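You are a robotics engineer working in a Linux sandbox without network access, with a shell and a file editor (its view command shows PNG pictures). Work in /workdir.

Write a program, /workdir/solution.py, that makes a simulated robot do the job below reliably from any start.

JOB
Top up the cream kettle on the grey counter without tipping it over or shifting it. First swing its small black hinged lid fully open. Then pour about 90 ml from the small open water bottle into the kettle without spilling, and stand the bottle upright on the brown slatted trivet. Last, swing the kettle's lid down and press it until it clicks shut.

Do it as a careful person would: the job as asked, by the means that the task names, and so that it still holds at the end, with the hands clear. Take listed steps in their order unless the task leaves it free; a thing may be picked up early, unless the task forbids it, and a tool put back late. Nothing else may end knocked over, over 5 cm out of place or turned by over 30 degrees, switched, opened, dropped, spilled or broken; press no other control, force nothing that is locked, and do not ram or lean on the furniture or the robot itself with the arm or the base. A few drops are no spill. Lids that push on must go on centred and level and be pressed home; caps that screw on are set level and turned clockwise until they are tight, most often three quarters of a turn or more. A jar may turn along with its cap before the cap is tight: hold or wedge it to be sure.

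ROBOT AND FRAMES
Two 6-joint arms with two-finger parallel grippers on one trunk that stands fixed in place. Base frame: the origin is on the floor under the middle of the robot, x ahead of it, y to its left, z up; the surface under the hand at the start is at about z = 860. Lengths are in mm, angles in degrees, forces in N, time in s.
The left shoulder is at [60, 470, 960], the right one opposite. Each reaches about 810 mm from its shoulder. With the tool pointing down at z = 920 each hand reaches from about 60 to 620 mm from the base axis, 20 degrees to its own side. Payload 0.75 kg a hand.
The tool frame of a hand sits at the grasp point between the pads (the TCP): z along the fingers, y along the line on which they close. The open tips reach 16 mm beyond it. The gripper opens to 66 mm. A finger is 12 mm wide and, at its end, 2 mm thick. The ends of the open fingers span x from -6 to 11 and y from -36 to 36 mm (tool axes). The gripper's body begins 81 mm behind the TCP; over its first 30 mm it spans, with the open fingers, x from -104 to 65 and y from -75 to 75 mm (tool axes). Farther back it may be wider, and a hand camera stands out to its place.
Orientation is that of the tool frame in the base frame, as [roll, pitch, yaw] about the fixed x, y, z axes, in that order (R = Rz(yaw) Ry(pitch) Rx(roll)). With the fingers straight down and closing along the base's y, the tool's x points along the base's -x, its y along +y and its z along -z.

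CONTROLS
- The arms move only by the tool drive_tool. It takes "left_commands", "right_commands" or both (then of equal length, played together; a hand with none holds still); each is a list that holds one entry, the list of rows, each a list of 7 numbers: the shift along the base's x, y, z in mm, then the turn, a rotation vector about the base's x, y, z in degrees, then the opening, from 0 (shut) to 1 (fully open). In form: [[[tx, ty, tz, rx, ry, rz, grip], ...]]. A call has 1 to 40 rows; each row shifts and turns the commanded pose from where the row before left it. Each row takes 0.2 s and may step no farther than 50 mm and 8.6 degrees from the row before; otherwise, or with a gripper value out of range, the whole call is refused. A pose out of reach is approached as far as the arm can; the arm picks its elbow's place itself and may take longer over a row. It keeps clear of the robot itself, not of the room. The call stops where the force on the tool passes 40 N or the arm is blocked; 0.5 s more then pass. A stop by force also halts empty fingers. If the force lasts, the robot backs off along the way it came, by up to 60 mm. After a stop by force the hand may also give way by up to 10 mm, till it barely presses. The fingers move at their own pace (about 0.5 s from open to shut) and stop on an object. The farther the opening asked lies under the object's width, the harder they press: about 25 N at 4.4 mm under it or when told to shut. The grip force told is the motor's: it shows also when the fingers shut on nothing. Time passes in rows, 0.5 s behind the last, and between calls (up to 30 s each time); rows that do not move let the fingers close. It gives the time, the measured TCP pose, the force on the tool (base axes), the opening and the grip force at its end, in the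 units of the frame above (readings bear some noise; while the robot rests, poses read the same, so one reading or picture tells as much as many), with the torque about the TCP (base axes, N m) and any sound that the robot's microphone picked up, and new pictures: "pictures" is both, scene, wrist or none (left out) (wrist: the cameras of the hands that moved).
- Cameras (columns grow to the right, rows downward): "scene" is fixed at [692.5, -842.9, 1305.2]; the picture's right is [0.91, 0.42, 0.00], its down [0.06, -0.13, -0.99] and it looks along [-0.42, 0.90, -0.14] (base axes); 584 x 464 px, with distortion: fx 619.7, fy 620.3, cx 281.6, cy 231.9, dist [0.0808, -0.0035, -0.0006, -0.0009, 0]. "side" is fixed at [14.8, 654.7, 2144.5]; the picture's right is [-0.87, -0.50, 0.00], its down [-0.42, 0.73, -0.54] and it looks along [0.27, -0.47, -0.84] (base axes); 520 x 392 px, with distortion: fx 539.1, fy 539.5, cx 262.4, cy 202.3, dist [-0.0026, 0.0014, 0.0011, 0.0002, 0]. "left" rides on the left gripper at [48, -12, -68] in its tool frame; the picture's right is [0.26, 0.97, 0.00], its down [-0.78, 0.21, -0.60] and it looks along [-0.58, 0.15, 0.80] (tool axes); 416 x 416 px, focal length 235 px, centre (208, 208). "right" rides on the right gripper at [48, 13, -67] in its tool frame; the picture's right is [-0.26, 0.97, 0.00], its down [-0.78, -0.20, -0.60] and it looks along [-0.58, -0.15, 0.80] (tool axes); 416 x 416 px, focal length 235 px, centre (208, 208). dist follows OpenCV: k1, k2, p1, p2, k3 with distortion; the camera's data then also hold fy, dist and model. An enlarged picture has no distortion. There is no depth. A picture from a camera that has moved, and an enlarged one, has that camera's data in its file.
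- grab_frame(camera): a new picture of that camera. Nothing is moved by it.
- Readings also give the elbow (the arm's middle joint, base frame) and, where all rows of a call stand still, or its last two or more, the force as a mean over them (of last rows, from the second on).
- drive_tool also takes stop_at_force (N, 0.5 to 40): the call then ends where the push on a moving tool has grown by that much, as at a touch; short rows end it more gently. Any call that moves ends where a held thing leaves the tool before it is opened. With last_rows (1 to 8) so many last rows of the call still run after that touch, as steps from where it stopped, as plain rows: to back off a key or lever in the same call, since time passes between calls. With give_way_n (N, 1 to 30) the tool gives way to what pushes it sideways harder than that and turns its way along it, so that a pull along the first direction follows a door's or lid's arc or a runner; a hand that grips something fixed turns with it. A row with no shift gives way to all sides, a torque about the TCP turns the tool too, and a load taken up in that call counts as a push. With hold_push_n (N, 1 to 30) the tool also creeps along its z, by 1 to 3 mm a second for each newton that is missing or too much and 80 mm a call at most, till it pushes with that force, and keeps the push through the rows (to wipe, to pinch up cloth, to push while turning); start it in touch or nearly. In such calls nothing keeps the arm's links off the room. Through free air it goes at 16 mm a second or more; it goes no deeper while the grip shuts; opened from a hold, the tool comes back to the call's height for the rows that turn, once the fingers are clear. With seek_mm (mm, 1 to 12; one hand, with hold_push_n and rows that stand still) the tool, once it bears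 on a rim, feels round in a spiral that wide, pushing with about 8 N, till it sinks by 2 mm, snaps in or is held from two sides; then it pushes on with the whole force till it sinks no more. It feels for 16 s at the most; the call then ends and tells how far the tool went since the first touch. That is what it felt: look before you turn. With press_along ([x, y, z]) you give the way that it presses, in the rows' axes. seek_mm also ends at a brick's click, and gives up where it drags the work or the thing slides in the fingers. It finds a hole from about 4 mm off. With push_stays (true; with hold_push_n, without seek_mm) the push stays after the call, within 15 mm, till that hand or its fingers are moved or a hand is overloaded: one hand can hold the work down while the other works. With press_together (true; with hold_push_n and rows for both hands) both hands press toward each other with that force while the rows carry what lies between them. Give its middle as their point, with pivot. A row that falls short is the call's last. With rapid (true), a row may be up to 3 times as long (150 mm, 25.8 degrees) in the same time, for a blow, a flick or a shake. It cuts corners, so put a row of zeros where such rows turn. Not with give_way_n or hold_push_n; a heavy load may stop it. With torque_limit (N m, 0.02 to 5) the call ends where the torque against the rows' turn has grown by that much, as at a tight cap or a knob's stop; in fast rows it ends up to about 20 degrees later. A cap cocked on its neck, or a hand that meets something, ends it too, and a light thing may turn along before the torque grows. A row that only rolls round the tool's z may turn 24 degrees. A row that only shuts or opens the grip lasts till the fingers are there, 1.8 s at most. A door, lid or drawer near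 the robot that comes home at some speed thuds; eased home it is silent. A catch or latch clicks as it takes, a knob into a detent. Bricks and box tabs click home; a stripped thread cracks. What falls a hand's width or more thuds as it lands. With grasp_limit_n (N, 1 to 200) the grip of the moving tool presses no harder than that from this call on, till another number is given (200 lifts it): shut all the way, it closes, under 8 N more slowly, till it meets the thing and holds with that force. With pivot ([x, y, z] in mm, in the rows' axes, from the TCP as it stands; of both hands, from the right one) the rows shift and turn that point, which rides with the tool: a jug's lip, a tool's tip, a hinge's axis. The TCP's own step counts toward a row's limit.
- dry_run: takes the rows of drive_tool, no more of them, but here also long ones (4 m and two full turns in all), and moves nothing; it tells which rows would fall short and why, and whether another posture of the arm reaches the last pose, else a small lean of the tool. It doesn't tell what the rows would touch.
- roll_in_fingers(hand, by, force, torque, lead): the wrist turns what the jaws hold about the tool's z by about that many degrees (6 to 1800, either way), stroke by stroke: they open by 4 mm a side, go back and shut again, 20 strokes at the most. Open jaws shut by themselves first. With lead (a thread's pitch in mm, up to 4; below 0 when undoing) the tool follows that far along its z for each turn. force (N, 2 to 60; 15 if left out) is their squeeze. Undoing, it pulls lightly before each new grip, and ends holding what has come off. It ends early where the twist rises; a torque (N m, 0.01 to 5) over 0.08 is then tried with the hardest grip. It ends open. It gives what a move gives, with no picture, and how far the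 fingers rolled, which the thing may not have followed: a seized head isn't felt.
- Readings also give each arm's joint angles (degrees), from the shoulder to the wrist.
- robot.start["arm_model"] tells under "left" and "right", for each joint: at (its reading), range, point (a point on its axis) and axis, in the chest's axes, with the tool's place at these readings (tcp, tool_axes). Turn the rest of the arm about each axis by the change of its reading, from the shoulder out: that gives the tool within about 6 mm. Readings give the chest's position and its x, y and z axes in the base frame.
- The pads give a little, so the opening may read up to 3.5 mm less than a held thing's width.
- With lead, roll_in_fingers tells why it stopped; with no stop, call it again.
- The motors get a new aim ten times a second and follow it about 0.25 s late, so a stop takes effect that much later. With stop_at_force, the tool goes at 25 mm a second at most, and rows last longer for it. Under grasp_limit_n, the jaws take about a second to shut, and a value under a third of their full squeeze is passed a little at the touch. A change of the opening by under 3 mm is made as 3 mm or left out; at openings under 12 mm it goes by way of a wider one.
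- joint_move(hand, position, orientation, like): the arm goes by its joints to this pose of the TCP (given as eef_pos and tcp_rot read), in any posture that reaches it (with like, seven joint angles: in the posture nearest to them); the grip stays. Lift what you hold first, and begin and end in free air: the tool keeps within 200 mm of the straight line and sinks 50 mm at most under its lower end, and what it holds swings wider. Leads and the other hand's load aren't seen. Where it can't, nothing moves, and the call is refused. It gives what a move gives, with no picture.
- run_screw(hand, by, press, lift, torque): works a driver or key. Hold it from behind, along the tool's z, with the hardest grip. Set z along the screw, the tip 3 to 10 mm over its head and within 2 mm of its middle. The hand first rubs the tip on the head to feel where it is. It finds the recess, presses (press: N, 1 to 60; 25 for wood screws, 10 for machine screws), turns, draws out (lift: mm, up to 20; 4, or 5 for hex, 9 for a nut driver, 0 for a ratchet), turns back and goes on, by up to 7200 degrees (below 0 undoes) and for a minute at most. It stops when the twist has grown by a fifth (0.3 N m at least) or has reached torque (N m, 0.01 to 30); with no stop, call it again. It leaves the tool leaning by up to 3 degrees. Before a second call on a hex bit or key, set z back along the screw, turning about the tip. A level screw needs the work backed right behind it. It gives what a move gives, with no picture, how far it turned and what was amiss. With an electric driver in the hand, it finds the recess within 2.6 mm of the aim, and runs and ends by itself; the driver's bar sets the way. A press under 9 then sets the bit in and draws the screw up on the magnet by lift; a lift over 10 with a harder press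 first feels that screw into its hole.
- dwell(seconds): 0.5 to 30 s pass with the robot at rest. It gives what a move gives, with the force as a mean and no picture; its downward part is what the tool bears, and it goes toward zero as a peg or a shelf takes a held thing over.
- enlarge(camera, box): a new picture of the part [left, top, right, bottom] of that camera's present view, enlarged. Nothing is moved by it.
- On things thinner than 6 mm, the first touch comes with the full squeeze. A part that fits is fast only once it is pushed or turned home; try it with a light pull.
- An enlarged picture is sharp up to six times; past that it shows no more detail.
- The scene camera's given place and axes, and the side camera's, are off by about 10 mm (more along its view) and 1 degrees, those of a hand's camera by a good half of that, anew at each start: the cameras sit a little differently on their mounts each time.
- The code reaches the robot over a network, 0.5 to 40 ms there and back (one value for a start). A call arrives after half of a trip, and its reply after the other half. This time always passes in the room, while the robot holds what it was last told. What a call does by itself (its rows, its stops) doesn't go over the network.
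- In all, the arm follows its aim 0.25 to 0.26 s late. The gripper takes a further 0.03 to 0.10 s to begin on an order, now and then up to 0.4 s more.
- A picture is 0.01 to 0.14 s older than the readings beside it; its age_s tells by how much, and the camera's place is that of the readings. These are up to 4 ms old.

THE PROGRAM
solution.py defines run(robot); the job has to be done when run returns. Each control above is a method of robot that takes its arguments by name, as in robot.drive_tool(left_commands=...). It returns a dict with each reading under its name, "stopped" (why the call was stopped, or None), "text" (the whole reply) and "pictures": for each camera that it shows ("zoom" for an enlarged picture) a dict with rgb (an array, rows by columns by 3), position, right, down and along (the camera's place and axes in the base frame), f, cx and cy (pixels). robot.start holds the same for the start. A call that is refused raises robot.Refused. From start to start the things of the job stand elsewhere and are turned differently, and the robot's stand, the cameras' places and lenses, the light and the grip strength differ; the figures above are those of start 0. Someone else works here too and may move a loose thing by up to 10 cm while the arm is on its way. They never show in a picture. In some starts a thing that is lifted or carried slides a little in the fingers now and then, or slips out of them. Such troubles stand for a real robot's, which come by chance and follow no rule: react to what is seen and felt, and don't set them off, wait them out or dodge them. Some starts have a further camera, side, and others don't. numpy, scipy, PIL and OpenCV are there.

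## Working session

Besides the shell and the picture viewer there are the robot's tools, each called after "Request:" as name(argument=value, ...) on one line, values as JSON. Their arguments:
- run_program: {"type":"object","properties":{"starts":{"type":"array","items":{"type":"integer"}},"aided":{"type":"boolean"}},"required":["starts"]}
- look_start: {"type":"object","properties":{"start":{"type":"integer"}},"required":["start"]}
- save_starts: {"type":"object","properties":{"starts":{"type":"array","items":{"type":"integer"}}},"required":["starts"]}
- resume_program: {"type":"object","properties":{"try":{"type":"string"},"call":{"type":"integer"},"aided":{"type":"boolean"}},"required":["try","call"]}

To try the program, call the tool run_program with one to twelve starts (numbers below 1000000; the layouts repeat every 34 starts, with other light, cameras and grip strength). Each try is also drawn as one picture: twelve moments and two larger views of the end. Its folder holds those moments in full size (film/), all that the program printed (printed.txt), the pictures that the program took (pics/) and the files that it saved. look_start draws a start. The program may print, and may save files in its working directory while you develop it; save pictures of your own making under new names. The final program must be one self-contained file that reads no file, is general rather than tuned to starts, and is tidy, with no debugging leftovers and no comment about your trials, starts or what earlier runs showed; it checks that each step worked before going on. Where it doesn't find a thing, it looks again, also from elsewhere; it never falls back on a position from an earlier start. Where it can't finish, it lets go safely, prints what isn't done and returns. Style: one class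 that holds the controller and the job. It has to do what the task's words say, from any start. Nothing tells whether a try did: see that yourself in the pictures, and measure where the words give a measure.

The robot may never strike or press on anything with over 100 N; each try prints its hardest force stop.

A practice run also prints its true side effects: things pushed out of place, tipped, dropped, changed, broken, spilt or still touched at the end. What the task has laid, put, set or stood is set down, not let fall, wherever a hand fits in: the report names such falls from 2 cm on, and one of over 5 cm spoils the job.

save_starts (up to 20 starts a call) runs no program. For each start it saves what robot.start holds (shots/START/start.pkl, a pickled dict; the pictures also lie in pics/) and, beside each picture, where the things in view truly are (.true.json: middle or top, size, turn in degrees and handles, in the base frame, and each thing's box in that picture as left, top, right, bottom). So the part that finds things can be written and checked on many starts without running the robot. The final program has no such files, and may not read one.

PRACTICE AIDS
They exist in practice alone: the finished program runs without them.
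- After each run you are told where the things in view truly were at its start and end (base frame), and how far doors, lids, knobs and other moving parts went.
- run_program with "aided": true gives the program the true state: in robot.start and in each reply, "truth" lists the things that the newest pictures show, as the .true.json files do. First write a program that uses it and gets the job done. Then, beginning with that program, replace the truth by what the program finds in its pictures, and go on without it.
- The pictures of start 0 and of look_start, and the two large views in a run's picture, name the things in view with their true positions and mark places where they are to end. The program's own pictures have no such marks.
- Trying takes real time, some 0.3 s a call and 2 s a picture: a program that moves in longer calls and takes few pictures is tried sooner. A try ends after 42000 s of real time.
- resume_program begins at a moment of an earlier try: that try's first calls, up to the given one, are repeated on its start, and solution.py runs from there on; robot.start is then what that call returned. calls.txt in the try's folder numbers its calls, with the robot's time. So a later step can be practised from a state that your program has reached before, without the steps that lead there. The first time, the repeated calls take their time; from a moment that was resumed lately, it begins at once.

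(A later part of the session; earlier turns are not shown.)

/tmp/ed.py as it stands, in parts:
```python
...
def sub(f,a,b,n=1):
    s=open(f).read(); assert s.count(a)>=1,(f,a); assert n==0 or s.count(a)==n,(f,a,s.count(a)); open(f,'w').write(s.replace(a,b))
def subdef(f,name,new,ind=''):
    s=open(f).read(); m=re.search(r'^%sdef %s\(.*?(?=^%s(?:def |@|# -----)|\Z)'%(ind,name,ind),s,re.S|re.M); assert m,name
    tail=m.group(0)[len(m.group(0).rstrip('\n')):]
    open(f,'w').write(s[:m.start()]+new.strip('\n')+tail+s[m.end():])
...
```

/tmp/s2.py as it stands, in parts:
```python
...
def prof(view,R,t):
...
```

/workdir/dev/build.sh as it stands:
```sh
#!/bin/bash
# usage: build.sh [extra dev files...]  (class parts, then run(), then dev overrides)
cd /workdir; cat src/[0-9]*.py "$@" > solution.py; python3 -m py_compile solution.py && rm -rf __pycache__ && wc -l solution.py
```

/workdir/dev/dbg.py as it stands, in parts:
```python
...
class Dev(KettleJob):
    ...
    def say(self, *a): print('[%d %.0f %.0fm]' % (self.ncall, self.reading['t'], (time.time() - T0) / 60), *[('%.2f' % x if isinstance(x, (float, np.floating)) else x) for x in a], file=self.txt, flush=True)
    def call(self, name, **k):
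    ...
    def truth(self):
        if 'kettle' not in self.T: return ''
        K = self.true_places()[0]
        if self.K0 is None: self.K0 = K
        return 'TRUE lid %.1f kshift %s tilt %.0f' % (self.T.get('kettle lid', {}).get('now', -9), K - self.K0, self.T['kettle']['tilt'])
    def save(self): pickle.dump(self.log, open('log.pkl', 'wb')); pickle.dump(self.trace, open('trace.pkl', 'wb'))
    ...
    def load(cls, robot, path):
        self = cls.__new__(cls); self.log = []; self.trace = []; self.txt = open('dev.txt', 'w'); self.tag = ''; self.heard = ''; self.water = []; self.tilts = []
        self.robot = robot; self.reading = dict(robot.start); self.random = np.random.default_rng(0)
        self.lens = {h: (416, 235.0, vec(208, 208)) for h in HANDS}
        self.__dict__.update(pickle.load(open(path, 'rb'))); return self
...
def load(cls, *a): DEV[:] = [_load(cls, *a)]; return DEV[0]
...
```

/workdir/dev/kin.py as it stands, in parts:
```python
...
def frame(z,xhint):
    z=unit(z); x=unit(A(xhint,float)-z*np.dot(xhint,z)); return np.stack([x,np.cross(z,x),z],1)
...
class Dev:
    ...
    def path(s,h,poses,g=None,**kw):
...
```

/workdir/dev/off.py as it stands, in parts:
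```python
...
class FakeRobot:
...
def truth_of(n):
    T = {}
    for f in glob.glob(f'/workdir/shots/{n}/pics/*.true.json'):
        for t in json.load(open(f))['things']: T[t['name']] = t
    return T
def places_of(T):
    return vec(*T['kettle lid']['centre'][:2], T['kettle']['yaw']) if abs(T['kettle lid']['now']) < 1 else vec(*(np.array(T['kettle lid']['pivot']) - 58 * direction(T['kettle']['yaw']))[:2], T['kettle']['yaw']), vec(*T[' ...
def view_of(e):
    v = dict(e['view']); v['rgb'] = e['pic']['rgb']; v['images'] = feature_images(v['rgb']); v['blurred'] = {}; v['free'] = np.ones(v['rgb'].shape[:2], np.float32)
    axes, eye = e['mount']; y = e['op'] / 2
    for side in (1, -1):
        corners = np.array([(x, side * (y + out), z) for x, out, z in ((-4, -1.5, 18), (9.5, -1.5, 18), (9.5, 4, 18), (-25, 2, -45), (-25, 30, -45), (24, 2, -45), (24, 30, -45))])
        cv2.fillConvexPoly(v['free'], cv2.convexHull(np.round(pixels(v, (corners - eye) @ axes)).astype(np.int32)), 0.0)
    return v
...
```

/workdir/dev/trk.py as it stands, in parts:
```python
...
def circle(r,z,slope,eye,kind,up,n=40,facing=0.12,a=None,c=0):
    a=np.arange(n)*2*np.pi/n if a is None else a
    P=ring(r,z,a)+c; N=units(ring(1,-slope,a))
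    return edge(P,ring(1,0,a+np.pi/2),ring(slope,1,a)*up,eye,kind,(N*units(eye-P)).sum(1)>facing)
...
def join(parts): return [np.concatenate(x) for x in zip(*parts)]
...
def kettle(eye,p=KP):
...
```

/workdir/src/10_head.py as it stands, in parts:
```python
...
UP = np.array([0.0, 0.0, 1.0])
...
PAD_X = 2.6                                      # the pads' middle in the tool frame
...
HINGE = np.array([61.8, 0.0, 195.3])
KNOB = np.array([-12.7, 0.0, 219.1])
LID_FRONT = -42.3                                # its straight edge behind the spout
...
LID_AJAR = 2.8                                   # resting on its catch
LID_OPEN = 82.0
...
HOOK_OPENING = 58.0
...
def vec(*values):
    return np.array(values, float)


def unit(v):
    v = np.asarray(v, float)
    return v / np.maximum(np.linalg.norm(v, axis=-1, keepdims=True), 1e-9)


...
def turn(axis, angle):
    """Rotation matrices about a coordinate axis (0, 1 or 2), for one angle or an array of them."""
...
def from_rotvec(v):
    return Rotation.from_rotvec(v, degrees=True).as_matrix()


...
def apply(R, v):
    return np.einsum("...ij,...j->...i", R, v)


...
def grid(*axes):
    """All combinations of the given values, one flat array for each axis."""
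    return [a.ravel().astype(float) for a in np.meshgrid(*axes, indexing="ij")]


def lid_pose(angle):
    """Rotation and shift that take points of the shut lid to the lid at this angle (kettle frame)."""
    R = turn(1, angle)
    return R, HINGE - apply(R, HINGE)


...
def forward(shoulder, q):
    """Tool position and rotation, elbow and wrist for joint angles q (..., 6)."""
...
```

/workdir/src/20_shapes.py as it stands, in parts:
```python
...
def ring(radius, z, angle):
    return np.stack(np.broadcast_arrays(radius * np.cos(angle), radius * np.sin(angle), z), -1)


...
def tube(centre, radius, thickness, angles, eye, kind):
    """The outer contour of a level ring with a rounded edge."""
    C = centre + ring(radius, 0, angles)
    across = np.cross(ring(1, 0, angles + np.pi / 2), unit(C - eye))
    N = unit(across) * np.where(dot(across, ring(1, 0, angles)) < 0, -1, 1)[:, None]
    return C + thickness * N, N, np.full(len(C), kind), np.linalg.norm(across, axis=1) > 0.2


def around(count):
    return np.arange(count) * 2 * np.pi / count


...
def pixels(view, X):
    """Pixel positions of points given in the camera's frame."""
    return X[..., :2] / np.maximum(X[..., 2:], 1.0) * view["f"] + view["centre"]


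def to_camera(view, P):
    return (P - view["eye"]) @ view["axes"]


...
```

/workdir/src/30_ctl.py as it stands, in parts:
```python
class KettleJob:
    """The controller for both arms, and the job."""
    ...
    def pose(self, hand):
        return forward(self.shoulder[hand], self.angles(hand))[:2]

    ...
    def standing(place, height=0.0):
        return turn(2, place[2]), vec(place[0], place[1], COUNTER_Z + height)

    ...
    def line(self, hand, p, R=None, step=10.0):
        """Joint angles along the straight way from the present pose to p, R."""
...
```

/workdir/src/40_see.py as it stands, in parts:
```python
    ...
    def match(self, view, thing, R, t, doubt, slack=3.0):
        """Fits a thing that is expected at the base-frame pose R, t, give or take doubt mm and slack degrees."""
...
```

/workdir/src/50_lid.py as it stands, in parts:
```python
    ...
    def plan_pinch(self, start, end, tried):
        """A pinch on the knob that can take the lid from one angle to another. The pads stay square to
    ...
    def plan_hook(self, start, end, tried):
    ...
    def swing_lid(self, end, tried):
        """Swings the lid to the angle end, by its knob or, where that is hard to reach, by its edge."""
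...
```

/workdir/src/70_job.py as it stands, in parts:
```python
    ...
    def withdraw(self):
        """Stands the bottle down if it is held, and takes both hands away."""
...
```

View /tmp/m.png

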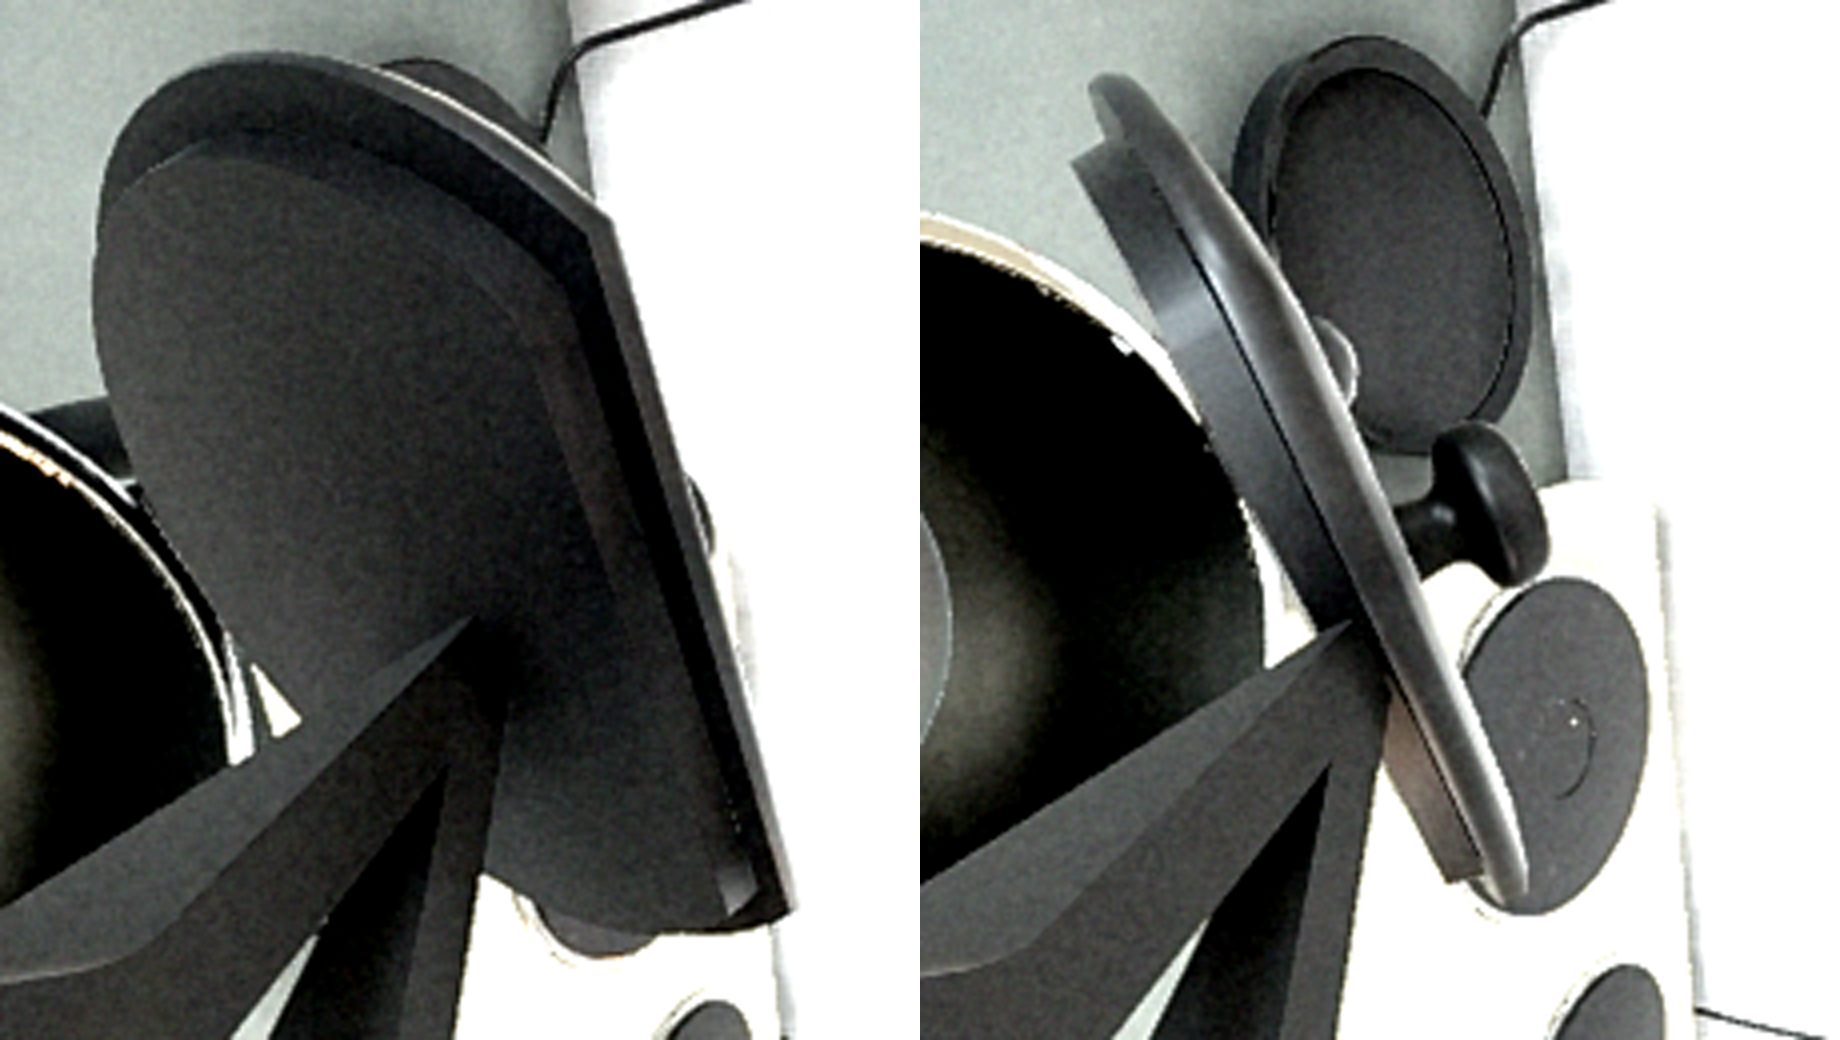

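```bash
cd /workdir; cat > /tmp/p2.py <<'E'
exec(open('/workdir/dev/off.py').read())
J = KettleJob(FakeRobot(0)); J.lid = LID_OPEN
c = []
for f in sorted(glob.glob('/workdir/runs/0[23]*/log.pkl')):
    if int(f.split('/')[-2][:3]) < 26: continue
    try: L = pickle.load(open(f,'rb'))
    except Exception: continue
    for i,e in enumerate(L):
        if e['kettle'] is None or not (e['lid'] == LID_OPEN): continue
        R,t = J.standing(e['kettle']); Rl,tl = lid_pose(82.)
        eye = Rl.T @ ((e['view']['eye'] - t) @ R - tl)
        X = to_camera(e['view'], R @ (Rl @ vec(0,0,195)+tl) + t); uv = pixels(e['view'], X)
        if X[2] > 0 and (uv > 80).all() and (uv < 336).all() and abs(unit(eye - 190*UP)[2]) < 0.12:
            c.append((e['view']['f']/X[2], f, i, e['tag'], eye, e))
c.sort(key=lambda x:-x[0])
for x in c[:20]: print(x[:5])
pickle.dump([x[5] for x in c[:20]], open('/tmp/prof.pkl','wb'))
E
python3 /tmp/p2.py
```

```text
(np.float64(1.115208865762698), '/workdir/runs/026_start112/log.pkl', 39, 'close_in', array([139.97, 196.74, 183.77]))
(np.float64(1.0862137157488423), '/workdir/runs/028_start225/log.pkl', 46, 'measure_water', array([-117.37, -514.91,  217.17]))
(np.float64(1.052621058986078), '/workdir/runs/027_start153/log.pkl', 55, 'do_leg', array([ -58.24, -226.78,  186.36]))
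(np.float64(1.0108170993757408), '/workdir/runs/028_start225/log.pkl', 38, 'measure_water', array([ -83.26, -443.71,  200.07]))
(np.float64(1.006991403820759), '/workdir/runs/028_start225/log.pkl', 44, 'measure_water', array([   7.52, -472.6 ,  192.15]))
(np.float64(1.0032765055194628), '/workdir/runs/028_start225/log.pkl', 45, 'measure_water', array([ -36.39, -460.83,  196.61]))
(np.float64(0.9938704404428851), '/workdir/runs/028_start225/log.pkl', 37, 'measure_water', array([ -54.53, -461.48,  134.38]))
(np.float64(0.9177970561704036), '/workdir/runs/029_start212/log.pkl', 44, 'check_hold', array([102.66, 256.92, 207.41]))
(np.float64(0.8418086843385006), '/workdir/runs/028_start228/log.pkl', 36, 'do_leg', array([-178.19, -216.82,  171.57]))
(np.float64(0.5456152215097418), '/workdir/runs/028_start225/log.pkl', 32, 'do_leg', array([ -61.82, -430.25,  214.03]))
(np.float64(0.5451125636545977), '/workdir/runs/028_start225/log.pkl', 40, 'do_leg', array([ -61.81, -430.94,  212.84]))
(np.float64(0.4133827553517245), '/workdir/runs/027_start137/log.pkl', 51, 'do_leg', array([ -83.08, -678.3 ,  226.99]))
(np.float64(0.3417725353280867), '/workdir/runs/028_start216/log.pkl', 59, 'top_up', array([  36.43, -769.66,  187.56]))
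```

```bash
cd /workdir; cat > /tmp/p3.py <<'E'
exec(open('/workdir/dev/off.py').read())
from scipy.optimize import least_squares
A = lambda *p: np.array(p, float).reshape(-1,2)/4 + (30,30)
B = lambda *p: (np.array(p, float).reshape(-1,2) - (920,0))/4 + (40,30)
def start(js, pivot, yaw, ang):
    j = json.load(open(js)); ax = Rotation.from_matrix(np.c_[j['right'], j['down'], j['along']]).as_matrix()
    R = turn(2,yaw) @ turn(1,ang); t = np.array(pivot) - R @ HINGE
    return ax.T @ R, ax.T @ (t - j['position']), j['f']
S = [start('runs/032_start283/pics/125_right.json', vec(486.2,-220.3,860)+turn(2,16.6)@HINGE, 16.6, 82), start('runs/033_start283/pics/119_right.json', vec(486.2,-220.3,860)+turn(2,16.6)@(HINGE+(25,0,0)), 16.6, 58)]
def curves(x, k):
    zf, rp, zp, xp = x[12:16]
    R0,t0,f = S[k]; R = from_rotvec(x[6*k:6*k+3]) @ R0; t = R0 @ KNOB + t0 + x[6*k+3:6*k+6] - R @ KNOB
    eye = -R.T @ t; pr = lambda P: (lambda X: X[...,:2]/X[...,2:]*f + 208)(P @ R.T + t)
    def D(r, z, xf):
        a = np.linspace(-1,1,900)*np.arccos(xf/r); y = np.sqrt(r*r-xf*xf)
        return np.vstack([ring(r,z,a), np.linspace((xf,y,z),(xf,-y,z),300)])
    a = np.radians(np.linspace(-137,137,1500))
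    c = dict(tube=pr(tube(194.9*UP,56.,3.,a,eye,0)[0]), knob=pr(tube(KNOB,8.,3.6,around(400),eye,0)[0]), ptop=pr(D(rp,zf,xp)), pbot=pr(D(rp,zp,xp)), fbot=pr(D(58,zf,LID_FRONT)),
        ftop=pr(np.linspace((LID_FRONT,-41,197.6),(LID_FRONT,41,197.6),400)))
    return c
obs = [dict(tube=A(103,180,130,115,200,68,280,50,380,66,480,120,550,165, 700,935), ftop=A(612,222,795,905), fbot=A(588,232,768,920,680,560), ptop=A(260,130,400,165,500,225,567,285,757,878,660,580),
            pbot=A(130,190,230,165,350,195,450,255,520,325,725,917,93,300,110,420,150,520,230,640,490,880,600,922,620,610)),
       dict(tube=B(1105,73,1089,90,1515,902,1528,885), knob=B(1478,422,1522,585,1548,545), ptop=B(1108,140,1483,875), pbot=B(1070,163,1447,884,1130,270,1240,500,1300,610,1400,810), fbot=B(1190,240,1300,490,1400,710))]
def res(x):
    r = []
    for k in (0,1):
        c = curves(x,k)
        for n,p in obs[k].items():
            d = cdist(p, c[n]); i = np.clip(d.argmin(1),1,len(c[n])-2); T = unit(c[n][i+1]-c[n][i-1]); e = p-c[n][i]
            r += list(np.where(d.min(1) < 6, T[:,0]*e[:,1]-T[:,1]*e[:,0], d.min(1)))
    return np.r_[r, x[:12]/30]
best=None
rng=np.random.default_rng(0)
for tr in range(25):
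    x0 = np.r_[rng.normal(size=12)*4, 193.5, 52, 187.5, -39]
    s = least_squares(res, x0, loss='soft_l1', diff_step=None, x_scale=1, max_nfev=60)
    if best is None or s.cost < best.cost: best = s; print(s.cost, s.x)
ims=[]
for k,(f,o) in enumerate((('runs/032_start283/pics/125_right.png',(30,30)),('runs/033_start283/pics/119_right.png',(40,30)))):
    im=cv2.imread(f).astype(float); im=np.clip((im/255)**0.8*255*2.6-60,0,255).astype(np.uint8)
    im=cv2.resize(im[o[1]:o[1]+260,o[0]:o[0]+230],None,fx=3,fy=3,interpolation=cv2.INTER_CUBIC)
    for n,c in curves(best.x,k).items():
        for p in c[::12]: cv2.circle(im,tuple(np.round((p-o)*3).astype(int)),1,(0,0,255) if n[0]=='p' else (0,255,0),-1)
    ims.append(im)
cv2.imwrite('/tmp/m.png',np.hstack(ims))
E
python3 /tmp/p3.py
```

```text
31.061052870807423 [ -1.33  -0.38  -0.52   6.74  -0.67   8.32   2.01   3.42   0.94   6.23   4.69   2.58 194.72  52.47 188.13 -38.36]
19.843256284885467 [ -1.48  -0.28  -0.76   6.8   -0.91   8.6    1.98   1.42   1.26   6.37   4.16   5.12 194.07  52.72 187.8  -38.32]
19.74728174718278 [ -1.42  -0.25  -0.74   6.89  -0.85   8.47   1.97   1.42   1.26   6.35   4.15   5.17 194.05  52.75 187.8  -38.3 ]/tmp/p3.py:15: RuntimeWarning: invalid value encountered in arccos
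  a = np.linspace(-1,1,900)*np.arccos(xf/r); y = np.sqrt(r*r-xf*xf)
/tmp/p3.py:15: RuntimeWarning: invalid value encountered in sqrt
  a = np.linspace(-1,1,900)*np.arccos(xf/r); y = np.sqrt(r*r-xf*xf)
```

View /tmp/m.png

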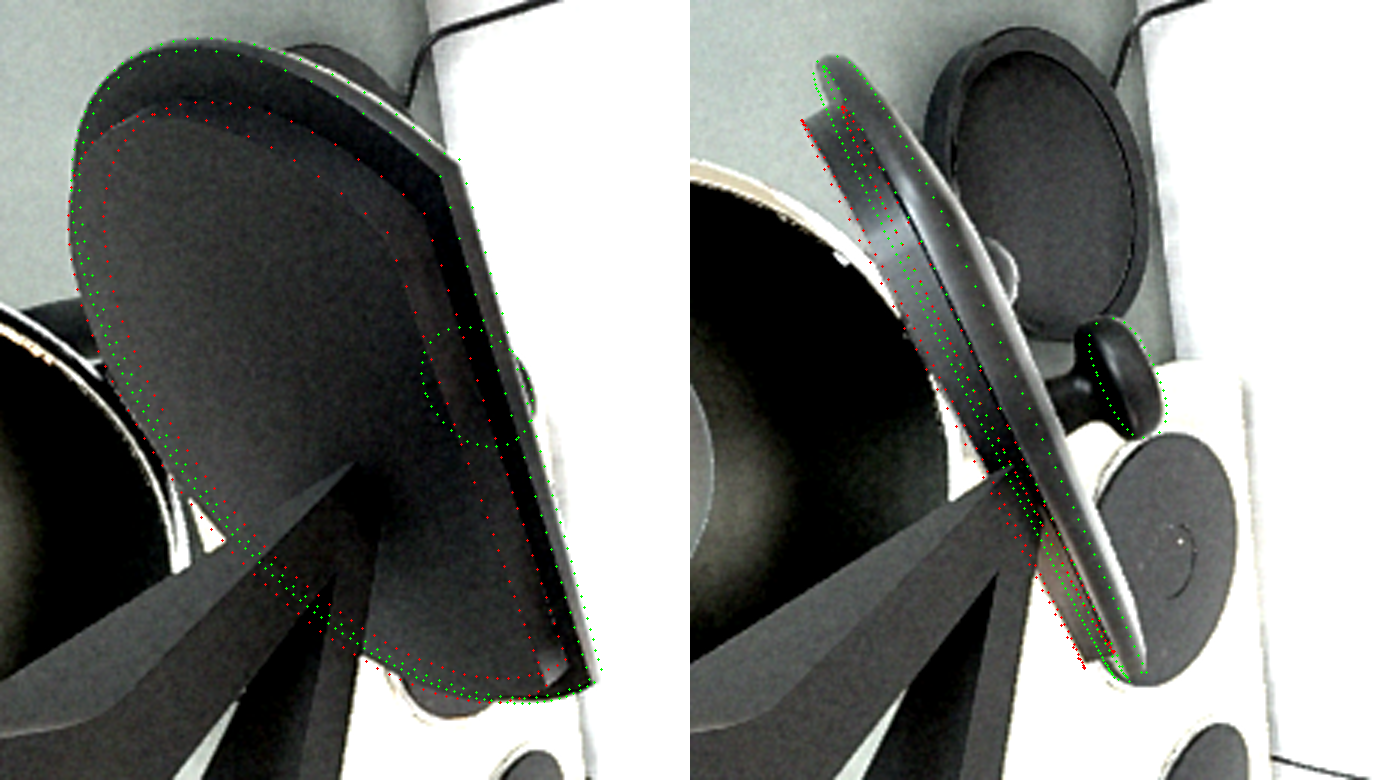

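```bash
cd /workdir; grep -n "def hand_spheres" -A22 src/20_shapes.py; grep -n "def kettle_distance" -A22 src/20_shapes.py; cat > /tmp/p4.py <<'E'
exec(open('/workdir/dev/off.py').read())
J = KettleJob(FakeRobot(0))
ims=[]
L = pickle.load(open('/workdir/runs/032_start283/log.pkl','rb'))
for i in (22,19):
    e = L[i]; v = view_of(e); J.lid = e['lid']
    fit = J.match(v,'kettle',*J.standing(e['kettle']),10); print(fit['quality'], -fit['R'].T@fit['t'])
    xs = np.arange(-95,-10,0.125); ys = np.arange(-60,60,0.125)
    P = np.stack(grid(xs,ys,[195.0]),-1).reshape(len(xs),len(ys),3)
    uv = pixels(v, P@fit['R'].T+fit['t'])
    im = cv2.remap(v['rgb'][...,::-1].copy(), (uv-0.5).astype(np.float32), None, cv2.INTER_CUBIC)
    im = np.clip(im*1.5,0,255).astype(np.uint8)
    for x in range(-90,-10,10): cv2.line(im,(0,int((x+95)*8)),(960,int((x+95)*8)),(0,200,0),1); cv2.putText(im,str(x),(2,int((x+95)*8)-2),0,0.5,(0,0,255),1)
    for y in range(-50,60,10): cv2.line(im,(int((y+60)*8),0),(int((y+60)*8),680),(0,200,0),1); cv2.putText(im,str(y),(int((y+60)*8)+2,12),0,0.5,(0,0,255),1)
    ims.append(im)
cv2.imwrite('/tmp/m.png',np.hstack(ims))
E
python3 /tmp/p4.py
```

```text
0.8700259327888489 [-136.77   51.65  335.02]
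0.761795699596405 [-59.7  -12.7  325.93]
```

View /tmp/m.png

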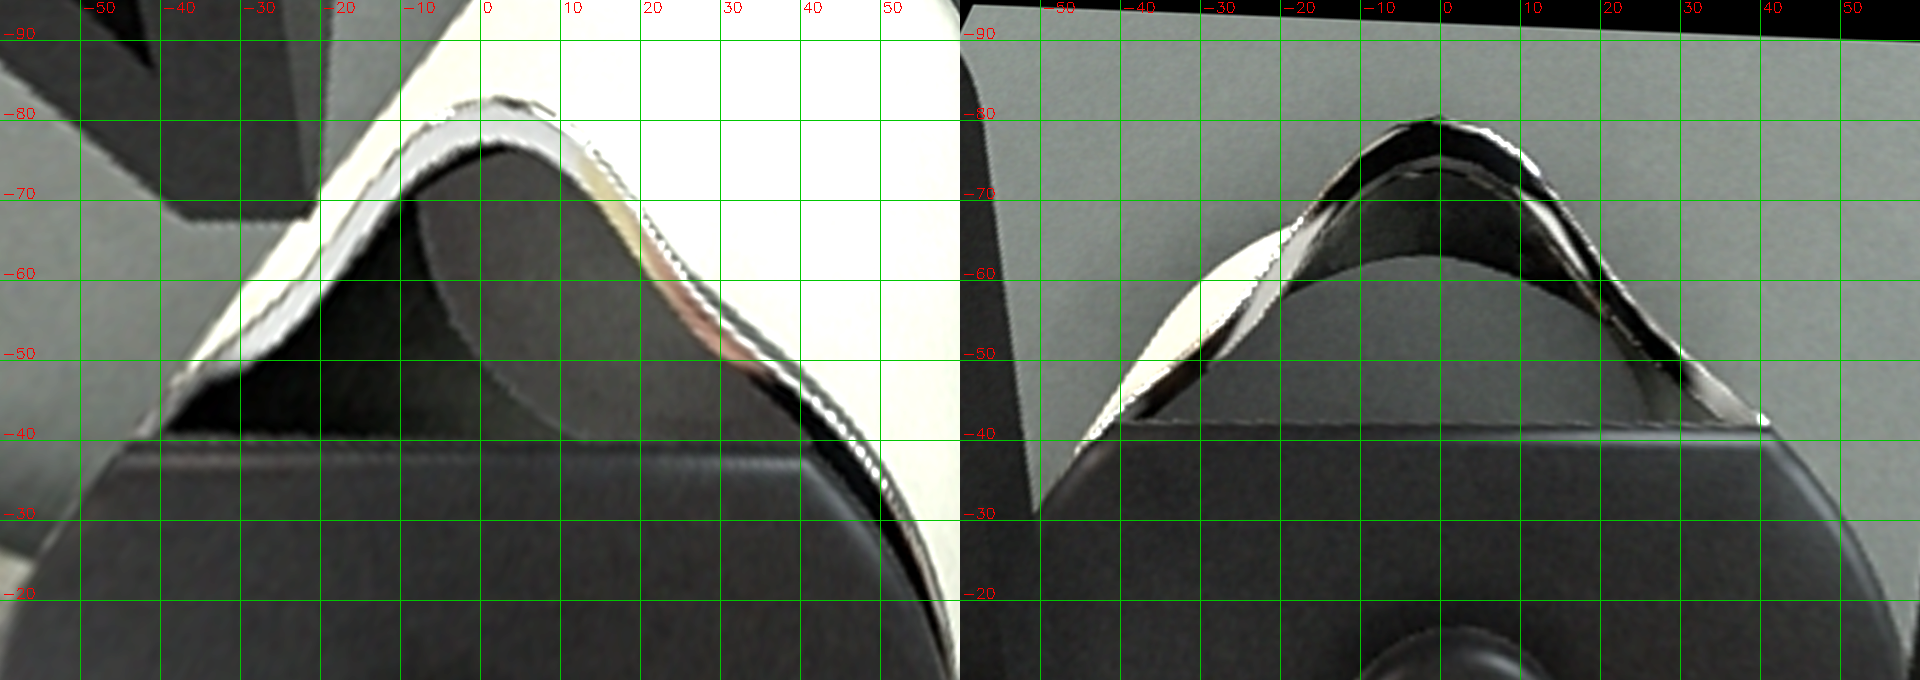

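```bash
cd /workdir; cp -r src dev/src_031; sed -n 177,196p src/10_head.py; grep -n "RIM_Z" src/*.py; cat /tmp/ed.py; sed -n 1,200p dev/ksim.py | cut -c1-220; grep -h -A2 "hook_lid" runs/02[5-8]*/dev.txt | grep -h "hook_lid\|measure_lid" | cut -c1-120 | head -50
```

```text
def hook_path(start, end, yaw, pitch, side):
    """A way to swing the lid with the open fingers, one above the other. The lower one goes in at the
    spout and bears the lid; the upper one draws the open lid forward. Returns the lid's angles, the lower
    fingertip's places and the tool's axes (kettle frame), and that tip's place in the tool frame."""
    # The lid's angle, the tip's place behind the lid's front edge and above the rim of the shut lid, the tool's pitch.
    keys = [(LID_AJAR, -10, 17, 38), (LID_AJAR, -7, -4, 38), (LID_AJAR, 9, -8, 38), (25, 12, 0, 32)]
    if end > start:
        keys += [(55, 20, 0, pitch - 6), (end - 2.5 - 4 * math.sin(math.radians(abs(yaw))), 28, 0, pitch - 15)]
    else:
        depth = 12 + HOOK_OPENING * math.sin(math.radians(start - pitch))
        keys += [(38, 32, 0, 26), (start - 33, depth - 3, -5, pitch - 13), (start, depth, -5, pitch),
                 (start, depth - 14, -5, pitch)]
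        keys.reverse()
    legs = [np.linspace(a, b, 6)[1:] for a, b in zip(keys, keys[1:])]
    angles, depths, heights, pitches = np.vstack([keys[:1]] + legs).T
    R, t = lid_pose(angles)
    tips = apply(R, np.c_[LID_FRONT + depths, 0 * depths, RIM_Z + heights]) + t
    axes = turn(2, yaw) @ turn(1, 90.0 + pitches) @ turn(2, 90.0 * side)
    return angles, tips, axes, vec(PAD_X, -side * HOOK_OPENING / 2, 16.7)

src/10_head.py:44:RIM_Z = 196.0
src/10_head.py:193:    tips = apply(R, np.c_[LID_FRONT + depths, 0 * depths, RIM_Z + heights]) + t
src/10_head.py:303:    parts = [solid_distance(np.hypot(x, y) - (81 - 0.105 * np.clip(z, 0, RIM_Z)), z - RIM_Z - 2),
src/20_shapes.py:130:        inside |= (lid_distance(sight, lid, knob=False) < 1) & (P[:, 2:] < RIM_Z)
src/60_bottle.py:207:        aim = t + RIM_Z * UP + offset[:, None] * R[:, 0]
import re
def sub(f,a,b,n=1):
    s=open(f).read(); assert s.count(a)>=1,(f,a); assert n==0 or s.count(a)==n,(f,a,s.count(a)); open(f,'w').write(s.replace(a,b))
def subdef(f,name,new,ind=''):
    s=open(f).read(); m=re.search(r'^%sdef %s\(.*?(?=^%s(?:def |@|# -----)|\Z)'%(ind,name,ind),s,re.S|re.M); assert m,name
    tail=m.group(0)[len(m.group(0).rstrip('\n')):]
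    open(f,'w').write(s[:m.start()]+new.strip('\n')+tail+s[m.end():])
H,S,C,SEE,F,L,B,J=('/workdir/src/'+x for x in('10_head.py','20_shapes.py','30_ctl.py','40_see.py','45_find.py','50_lid.py','60_bottle.py','70_job.py'))
"""kinematic dry run of the whole job: perfect perception"""
exec(open('/workdir/dev/off.py').read()); import time, traceback
class Sim(KettleJob):
    def __init__(s,n,seed):
        s.q=None; super().__init__(FakeRobot(n)); s.q=dict(s.command); s.random=np.random.default_rng(seed); s.notes=[]; s.length=0; s.high=0
        s.kettle,s.bottle,s.trivet=places_of(truth_of(n)); s.overview=s.make_view('left',s.robot.start['pictures']['left']); s.overview['images'][0][:]=100; s.vol=150.
        if seed:
            r=np.random.default_rng(seed+100*n)
            while True:
                P=[p.copy() for p in (s.kettle,s.bottle,s.trivet)]; k=r.choice([0,1,1,1,2]); P[k][:2]+=direction(r.uniform(0,360))[:2]*r.uniform(40,100)
                R,t=s.standing(P[0])
                if kettle_distance((np.r_[P[1][:2],960]-t)@R)>55 and np.linalg.norm((P[1]-P[2])[:2])>120 and np.linalg.norm((P[0]-P[2])[:2])>165 and 290<P[k][0]<665: break
            s.kettle,s.bottle,s.trivet=P; s.notes.append('KBT'[k]+str(P[k][:2].astype(int)))
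    def motor_angles(s,h): return KettleJob.motor_angles(s,h) if s.q is None else s.q[h].copy()
    def lag_band(s,h,q): return np.zeros((2,6))
    def call(s,*a,**k): return {'stopped':None}
    def send(s,h,commands,*a,**k):
        assert np.isfinite(commands).all()
        if s.held and s.held[0]==h: P=forward(s.shoulder[h],np.array([s.q[h]]+list(commands)))[0]; s.length+=np.linalg.norm(np.diff(P,axis=0),axis=1).sum()*(s.tilt()<5 and len(commands)>4 and s.carrying); s.high=max(s.hi
        s.q[h]=s.command[h]=np.array(commands[-1])
    carrying=False
    def carry(s,*a):
        s.carrying=True; r=super().carry(*a); s.carrying=False
        if not r: s.notes.append('NOCARRY')
        return r
    def bear(s,*a): return True
    def jump(s,h,q,piece): s.q[h]=s.command[h]=q.copy(); return True
    def set_opening(s,h,o,**k): s.opening[h]=o; return 54 if k else 18
    def snapshot(s,h,*a): return None
    def sight(s,view,thing,*a,**k): return s.resting_pose(thing)
    def slide(s): return 0.
    def travel(s,h,*a):
        r=super().travel(h,*a)
        if not r: s.notes.append('notravel')
        return r
    def close_in(s,*a):
        if a[1]=='bottle': s.notes.append('so%d'%a[4][0])
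        r=super().close_in(*a)
        if r is None: s.notes.append('NOCLOSE')
        return r
    def wait(s,x): pass
    def search_trivet(s,v): return 1,s.trivet
    def measure_lid(s,h,expected): s.look_at(h,s.standing(s.kettle,190)[1],(280,350,430),(14,20),("kettle",)) or s.notes.append('NOLIDLOOK'); return expected
    def measure_water(s,h):
        R,t=s.bottle_pose(); n=sum(s.look_at(h,t+45*UP,(250,320,400,500,620,750),e+vec(-3,3),("bottle",),novelty=.6) for e in (14,22,30))
        if n<2: s.notes.append('look%d'%n)
        if n: s.water.append(s.vol)
        return n>0
    def pour_helping(s,way,tilt):
        super().pour_helping(way,tilt); s.vol-=45*(s.tilts[-1] is not None); s.notes.append('p(%d,%d)'%(wrap(way[1]-s.kettle[2]),way[2])) if len(s.tilts)==1 else 0
    def do_leg(s,h,pitch,pours,spot): s.notes.append('%s%d'%(h[0],pitch)); r=super().do_leg(h,pitch,pours,spot); r or s.notes.append('LEGFAIL'); return r
seed=int(sys.argv[1])
for n in map(int,sys.argv[2:]) if sys.argv[2:] else range(34):
    d=Sim(n,seed); t0=time.time()
    try: d.open_lid(); d.top_up(); d.close_lid(); r='ok'
    except Trouble as e: r='TROUBLE '+str(e)
    except Exception: r=traceback.format_exc()[-500:]
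    print(n,r,' '.join(d.notes),'L%d z%d %.0fs'%(d.length,d.high,time.time()-t0),flush=True)
[99 139 5m] hook_lid right [ 0.8  0.  -0.6] 29.00 1 F [8.0, 5.5, -1.0] T [0.08, -0.18, 0.25] op 65.9 gf 0.1
[323 464 56m] hook_lid right [ 0.9  0.  -0.5] -29.00 -1 F [8.8, 4.8, 0.4] T [0.22, -0.12, 0.18] op 65.9 gf 0.0
[98 143 5m] hook_lid right [ 0.8  0.  -0.6] -29.00 1 F [-1.1, -2.6, -3.6] T [0.17, -0.26, 0.22] op 65.8 gf 0.1
[293 432 55m] hook_lid right [ 0.8  0.  -0.6] 29.00 1 F [-1.1, -2.3, -1.5] T [0.08, 0.08, 0.05] op 66.0 gf 0.0
[105 147 6m] hook_lid right [ 0.7 -0.4 -0.6] 29.00 1 F [16.4, 11.1, 3.5] T [-0.13, -0.09, -0.06] op 65.6 gf 0.1
[121 175 7m] hook_lid right [ 0.7 -0.4 -0.6] -29.00 1 F [14.4, 10.8, 2.9] T [-0.04, -0.16, -0.28] op 65.6 gf 0.1
[106 146 5m] hook_lid right [ 0.8  0.  -0.6] 29.00 1 F [8.1, 4.7, -4.2] T [0.08, -0.2, 0.25] op 66.0 gf 0.1
[122 176 7m] hook_lid right [ 0.8  0.  -0.6] -29.00 1 F [12.0, 6.7, -1.4] T [0.03, -0.18, 0.29] op 66.0 gf 0.0
[308 438 57m] hook_lid right [ 0.9  0.  -0.5] -29.00 1 F [13.5, 8.1, 3.5] T [0.15, -0.09, 0.1] op 65.5 gf 0.1
[95 141 5m] hook_lid right [ 0.8  0.  -0.6] -29.00 -1 F [11.5, 6.2, 3.3] T [0.23, -0.12, 0.36] op 65.6 gf 0.1
[265 409 59m] hook_lid right [ 0.9  0.  -0.5] 29.00 1 F [2.4, 0.6, -7.9] T [0.09, -0.2, 0.25] op 65.9 gf 0.0
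```

```bash
cd /workdir; python3 - <<'E'
exec(open('/tmp/ed.py').read())
sub(H,"RIM_Z = 196.0\n","LID_UNDERSIDE = 187.8                            # of the plug that begins 4 mm behind that edge\nRIM_Z = 196.0\n")
subdef(H,'hook_path','''
def hook_path(start, end, yaw, pitch, side):
    """A way to swing the lid with the open fingers, one above the other. The lower one dips in at the spout,
    scoops under the lid's plug and bears it; the upper one draws the open lid forward. Returns the lid's
    angles, the lower fingertip's places and the tool's axes (kettle frame), and that tip's place in the tool frame."""
    # The lid's angle, the tip's place behind the lid's front edge and above its underside, the tool's pitch.
    keys = [(LID_AJAR, -11, 25, 46), (LID_AJAR, -9, 5, 47), (LID_AJAR, 0, -4, 48), (LID_AJAR, 8, -6.5, 47),
            (9, 13, -5, 41), (25, 15, -1, 33)]
    if end > start:
        keys += [(55, 19, 0, pitch - 6), (end + 2 - 4 * math.sin(math.radians(abs(yaw))), 23, 0, pitch - 15)]
    else:
        depth = 12 + HOOK_OPENING * math.sin(math.radians(start - pitch))
        keys += [(40, 32, 3, 26), (start - 33, depth - 3, 1, pitch - 13), (start, depth, -1, pitch),
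                 (start, depth - 14, -1, pitch)]
        keys.reverse()
    legs = [np.linspace(a, b, 6)[1:] for a, b in zip(keys, keys[1:])]
    angles, depths, heights, pitches = np.vstack([keys[:1]] + legs).T
    R, t = lid_pose(angles)
    tips = apply(R, np.c_[LID_FRONT + depths, 0 * depths, LID_UNDERSIDE + heights]) + t
    axes = turn(2, yaw) @ turn(1, 90.0 + pitches) @ turn(2, 90.0 * side)
    return angles, tips, axes, vec(PAD_X, -side * HOOK_OPENING / 2, 16.7)
''')
E
cat > /tmp/hk.py <<'E'
import sys
src = sys.argv[1]
exec(open('/workdir/dev/off.py').read().replace('/workdir/src/', '/workdir/%s/' % src))
for n in range(34):
    J = KettleJob(FakeRobot(n)); J.kettle, J.bottle, J.trivet = places_of(truth_of(n))
    out = []
    for lid, end in ((LID_AJAR, 83), (LID_OPEN, 1.8)):
        J.lid = lid
        if end < 10: J.bottle = J.trivet.copy()
        p = J.plan_pinch(lid, end, []); h = J.plan_hook(lid, end, [])
        cp = min([x[0] for x in p], default=999); ch = min([x[0] for x in h], default=999)
        b = min(h, key=lambda x: x[0], default=None)
        out.append('pinch %4.0f hook %4.0f n%3d %s %s' % (cp, ch, len(h), 'HOOK' if ch < cp else '    ', '' if b is None else b[1][0] + ' yaw %3.0f' % np.degrees(np.arctan2(*b[3].args[2][0][1::-1, 2]))))
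    print(n, J.kettle.round(), ' | '.join(out), flush=True)
E
(python3 /tmp/hk.py dev/src_031 > /tmp/hk_old.txt &  python3 /tmp/hk.py src > /tmp/hk_new.txt; wait); nproc; grep HOOK /tmp/hk_old.txt; echo; grep HOOK /tmp/hk_new.txt; echo; cat /tmp/hk_new.txt | grep -v HOOK | cut -c1-110
```

```text
2
5 [ 532. -242.    6.] pinch  999 hook   35 n 76 HOOK r yaw   0 | pinch  999 hook   40 n 56 HOOK r yaw   0
11 [ 485. -219.   17.] pinch  999 hook   34 n 73 HOOK r yaw   0 | pinch  999 hook   37 n 63 HOOK r yaw   0
20 [ 602. -180.   18.] pinch  999 hook   46 n 82 HOOK r yaw   0 | pinch  999 hook   90 n 19 HOOK r yaw   0
30 [ 542. -264.   -4.] pinch  999 hook   34 n 70 HOOK r yaw   0 | pinch  999 hook   40 n 48 HOOK r yaw   0

5 [ 532. -242.    6.] pinch  999 hook   35 n 70 HOOK r yaw   0 | pinch  999 hook   40 n 52 HOOK r yaw   0
11 [ 485. -219.   17.] pinch  999 hook   35 n 69 HOOK r yaw   0 | pinch  999 hook   37 n 59 HOOK r yaw   0
20 [ 602. -180.   18.] pinch  999 hook   46 n 72 HOOK r yaw   0 | pinch  999 hook   85 n 20 HOOK r yaw   0
30 [ 542. -264.   -4.] pinch  999 hook   35 n 67 HOOK r yaw   0 | pinch  999 hook   40 n 48 HOOK r yaw   0

0 [423. -88.  46.] pinch   12 hook   33 n 79      r yaw   0 | pinch   25 hook   46 n 64      r yaw  -8
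1 [ 514. -155. -151.] pinch    7 hook  999 n  0       | pinch    1 hook  999 n  0      
2 [ 600. -307.  103.] pinch   -0 hook  999 n  0       | pinch    0 hook  999 n  0      
3 [ 620. -317.  178.] pinch    9 hook  999 n  0       | pinch    2 hook  999 n  0      
4 [ 540. -237.  154.] pinch    1 hook  999 n  0       | pinch    1 hook  999 n  0      
6 [ 522. -128.  -83.] pinch    1 hook  999 n  0       | pinch    1 hook  999 n  0      
7 [ 361. -162.   96.] pinch    7 hook   34 n 47      r yaw   0 | pinch    8 hook   36 n 46      r yaw   0
8 [479.  -9.  73.] pinch   12 hook   51 n 54      r yaw  -8 | pinch    9 hook   98 n 10      r yaw  -8
9 [ 451. -226.  -62.] pinch   -1 hook  107 n  6      r yaw  32 | pinch   -1 hook   83 n  8      r yaw  32
10 [ 497. -134.  101.] pinch   11 hook   67 n 26      r yaw -24 | pinch   11 hook   67 n 22      r yaw -24
12 [ 489.  -36. -167.] pinch    8 hook  999 n  0       | pinch    8 hook  999 n  0      
13 [ 395. -136. -156.] pinch    1 hook  999 n  0       | pinch    1 hook  999 n  0      
14 [ 445.  -89. -152.] pinch    2 hook  999 n  0       | pinch    1 hook  999 n  0      
15 [470. -47. -77.] pinch    2 hook   88 n 24      l yaw  16 | pinch    3 hook  999 n  0      
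16 [ 568.  -98. -179.] pinch   10 hook  999 n  0       | pinch   10 hook  999 n  0      
17 [463. -16. -15.] pinch   20 hook   68 n 58      l yaw -16 | pinch   20 hook  110 n 15      r yaw  32
18 [562. -55.  90.] pinch   94 hook  128 n 16      r yaw -32 | pinch   71 hook  154 n  4      r yaw -32
19 [ 389. -144.  159.] pinch    1 hook  999 n  0       | pinch    2 hook  999 n  0      
21 [ 596. -302. -170.] pinch    5 hook  999 n  0       | pinch    1 hook  999 n  0      
22 [435. -45. -89.] pinch    1 hook   74 n 36      l yaw  16 | pinch    1 hook  121 n  6      l yaw  24
23 [ 504.    7. -157.] pinch    9 hook  999 n  0       | pinch    9 hook  999 n  0      
24 [414. -56. -79.] pinch    1 hook   54 n 48      l yaw   8 | pinch    1 hook  111 n 10      l yaw   8
25 [ 570. -239.   83.] pinch   17 hook   63 n 36      r yaw -24 | pinch   15 hook   62 n 29      r yaw -16
26 [ 506.  -46. -129.] pinch   17 hook  999 n  0       | pinch   10 hook  999 n  0      
27 [ 626. -188.  163.] pinch    9 hook  999 n  0       | pinch    9 hook  999 n  0      
28 [ 482.   -5. -101.] pinch   12 hook  111 n 20      l yaw  32 | pinch   10 hook  130 n  6      l yaw  32
29 [ 635. -216.  101.] pinch   11 hook  999 n  0       | pinch   12 hook  999 n  0      
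31 [ 373. -196.  129.] pinch   -1 hook   64 n  9      r yaw -24 | pinch    1 hook   54 n 15      r yaw -16
32 [412. -35.  41.] pinch    3 hook   35 n 80      r yaw   0 | pinch    3 hook   50 n 60      r yaw  -8
33 [526. -44.  71.] pinch   22 hook   58 n 45      r yaw -16 | pinch   33 hook  107 n 10      r yaw -16
```

```bash
cd /workdir; cat > dev/x13.py <<'E'
class Lid(Dev):
    offset = vec(0, 0, 0); hooking = False; split = False
    def close_lid(self): pass
    def close_in(self, hand, thing, *a):
        s = super().close_in(hand, thing, *a)
        return s if s is None or not self.hooking else s + self.standing(self.kettle)[0] @ self.offset
    def hook_lid(self, *a):
        self.hooking = True
        try: return super().hook_lid(*a)
        finally: self.hooking = False
    def note(self, hand, q, name):
        self.call('grab_frame', camera=hand)
        R, t = self.standing(self.kettle); p, A = self.pose(hand); pe, Ae = forward(self.shoulder[hand], q)[:2]
        self.say('WORKED', name, 'off', self.offset, 'err', (p - pe) @ R, self.truth())
    def work_along(self, hand, path, speed):
        if not self.hooking: return super().work_along(hand, path, speed)
        cuts = [0] + ([15, 20] if self.lid < 40 else [5, 10]) * self.split + [len(path)]
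        for a, b in zip(cuts, cuts[1:]):
            super().work_along(hand, path[a:b], speed); self.note(hand, path[b - 1], '%s %d' % ('open' if self.lid < 40 else 'shut', b))
    def cycle(self, end):
        hand = self.swing_lid(end, []); self.call('grab_frame', camera=hand); self.say('AFTER', self.truth())
        self.lid = LID_OPEN if self.T['kettle lid']['now'] > 60 else LID_AJAR
    def top_up(self):
        self.water = [90, 0]
        for off, split in (((0, 0, 0), 1), ((0, 0, 3), 0), ((0, 0, -3), 1), ((-3, 3, 2), 0), ((3, -3, 2), 0), ((0, 0, 5), 0)):
            self.offset = vec(*off); self.split = split
            if self.lid > 40: self.cycle(LID_AJAR - 1)
            self.cycle(LID_OPEN + 1)
def _w(self):
    self.say('WITHDRAW', traceback.format_exc()[-900:]); KettleJob.withdraw(self)
Dev.withdraw = _w
def run(robot):
    d = Lid(robot)
    try: d.run()
    except Exception: d.say(traceback.format_exc()[-900:]); print('CRASH')
    finally: d.save()
E
dev/build.sh dev/dbg.py dev/x13.py
```

```text
2147 solution.py
```

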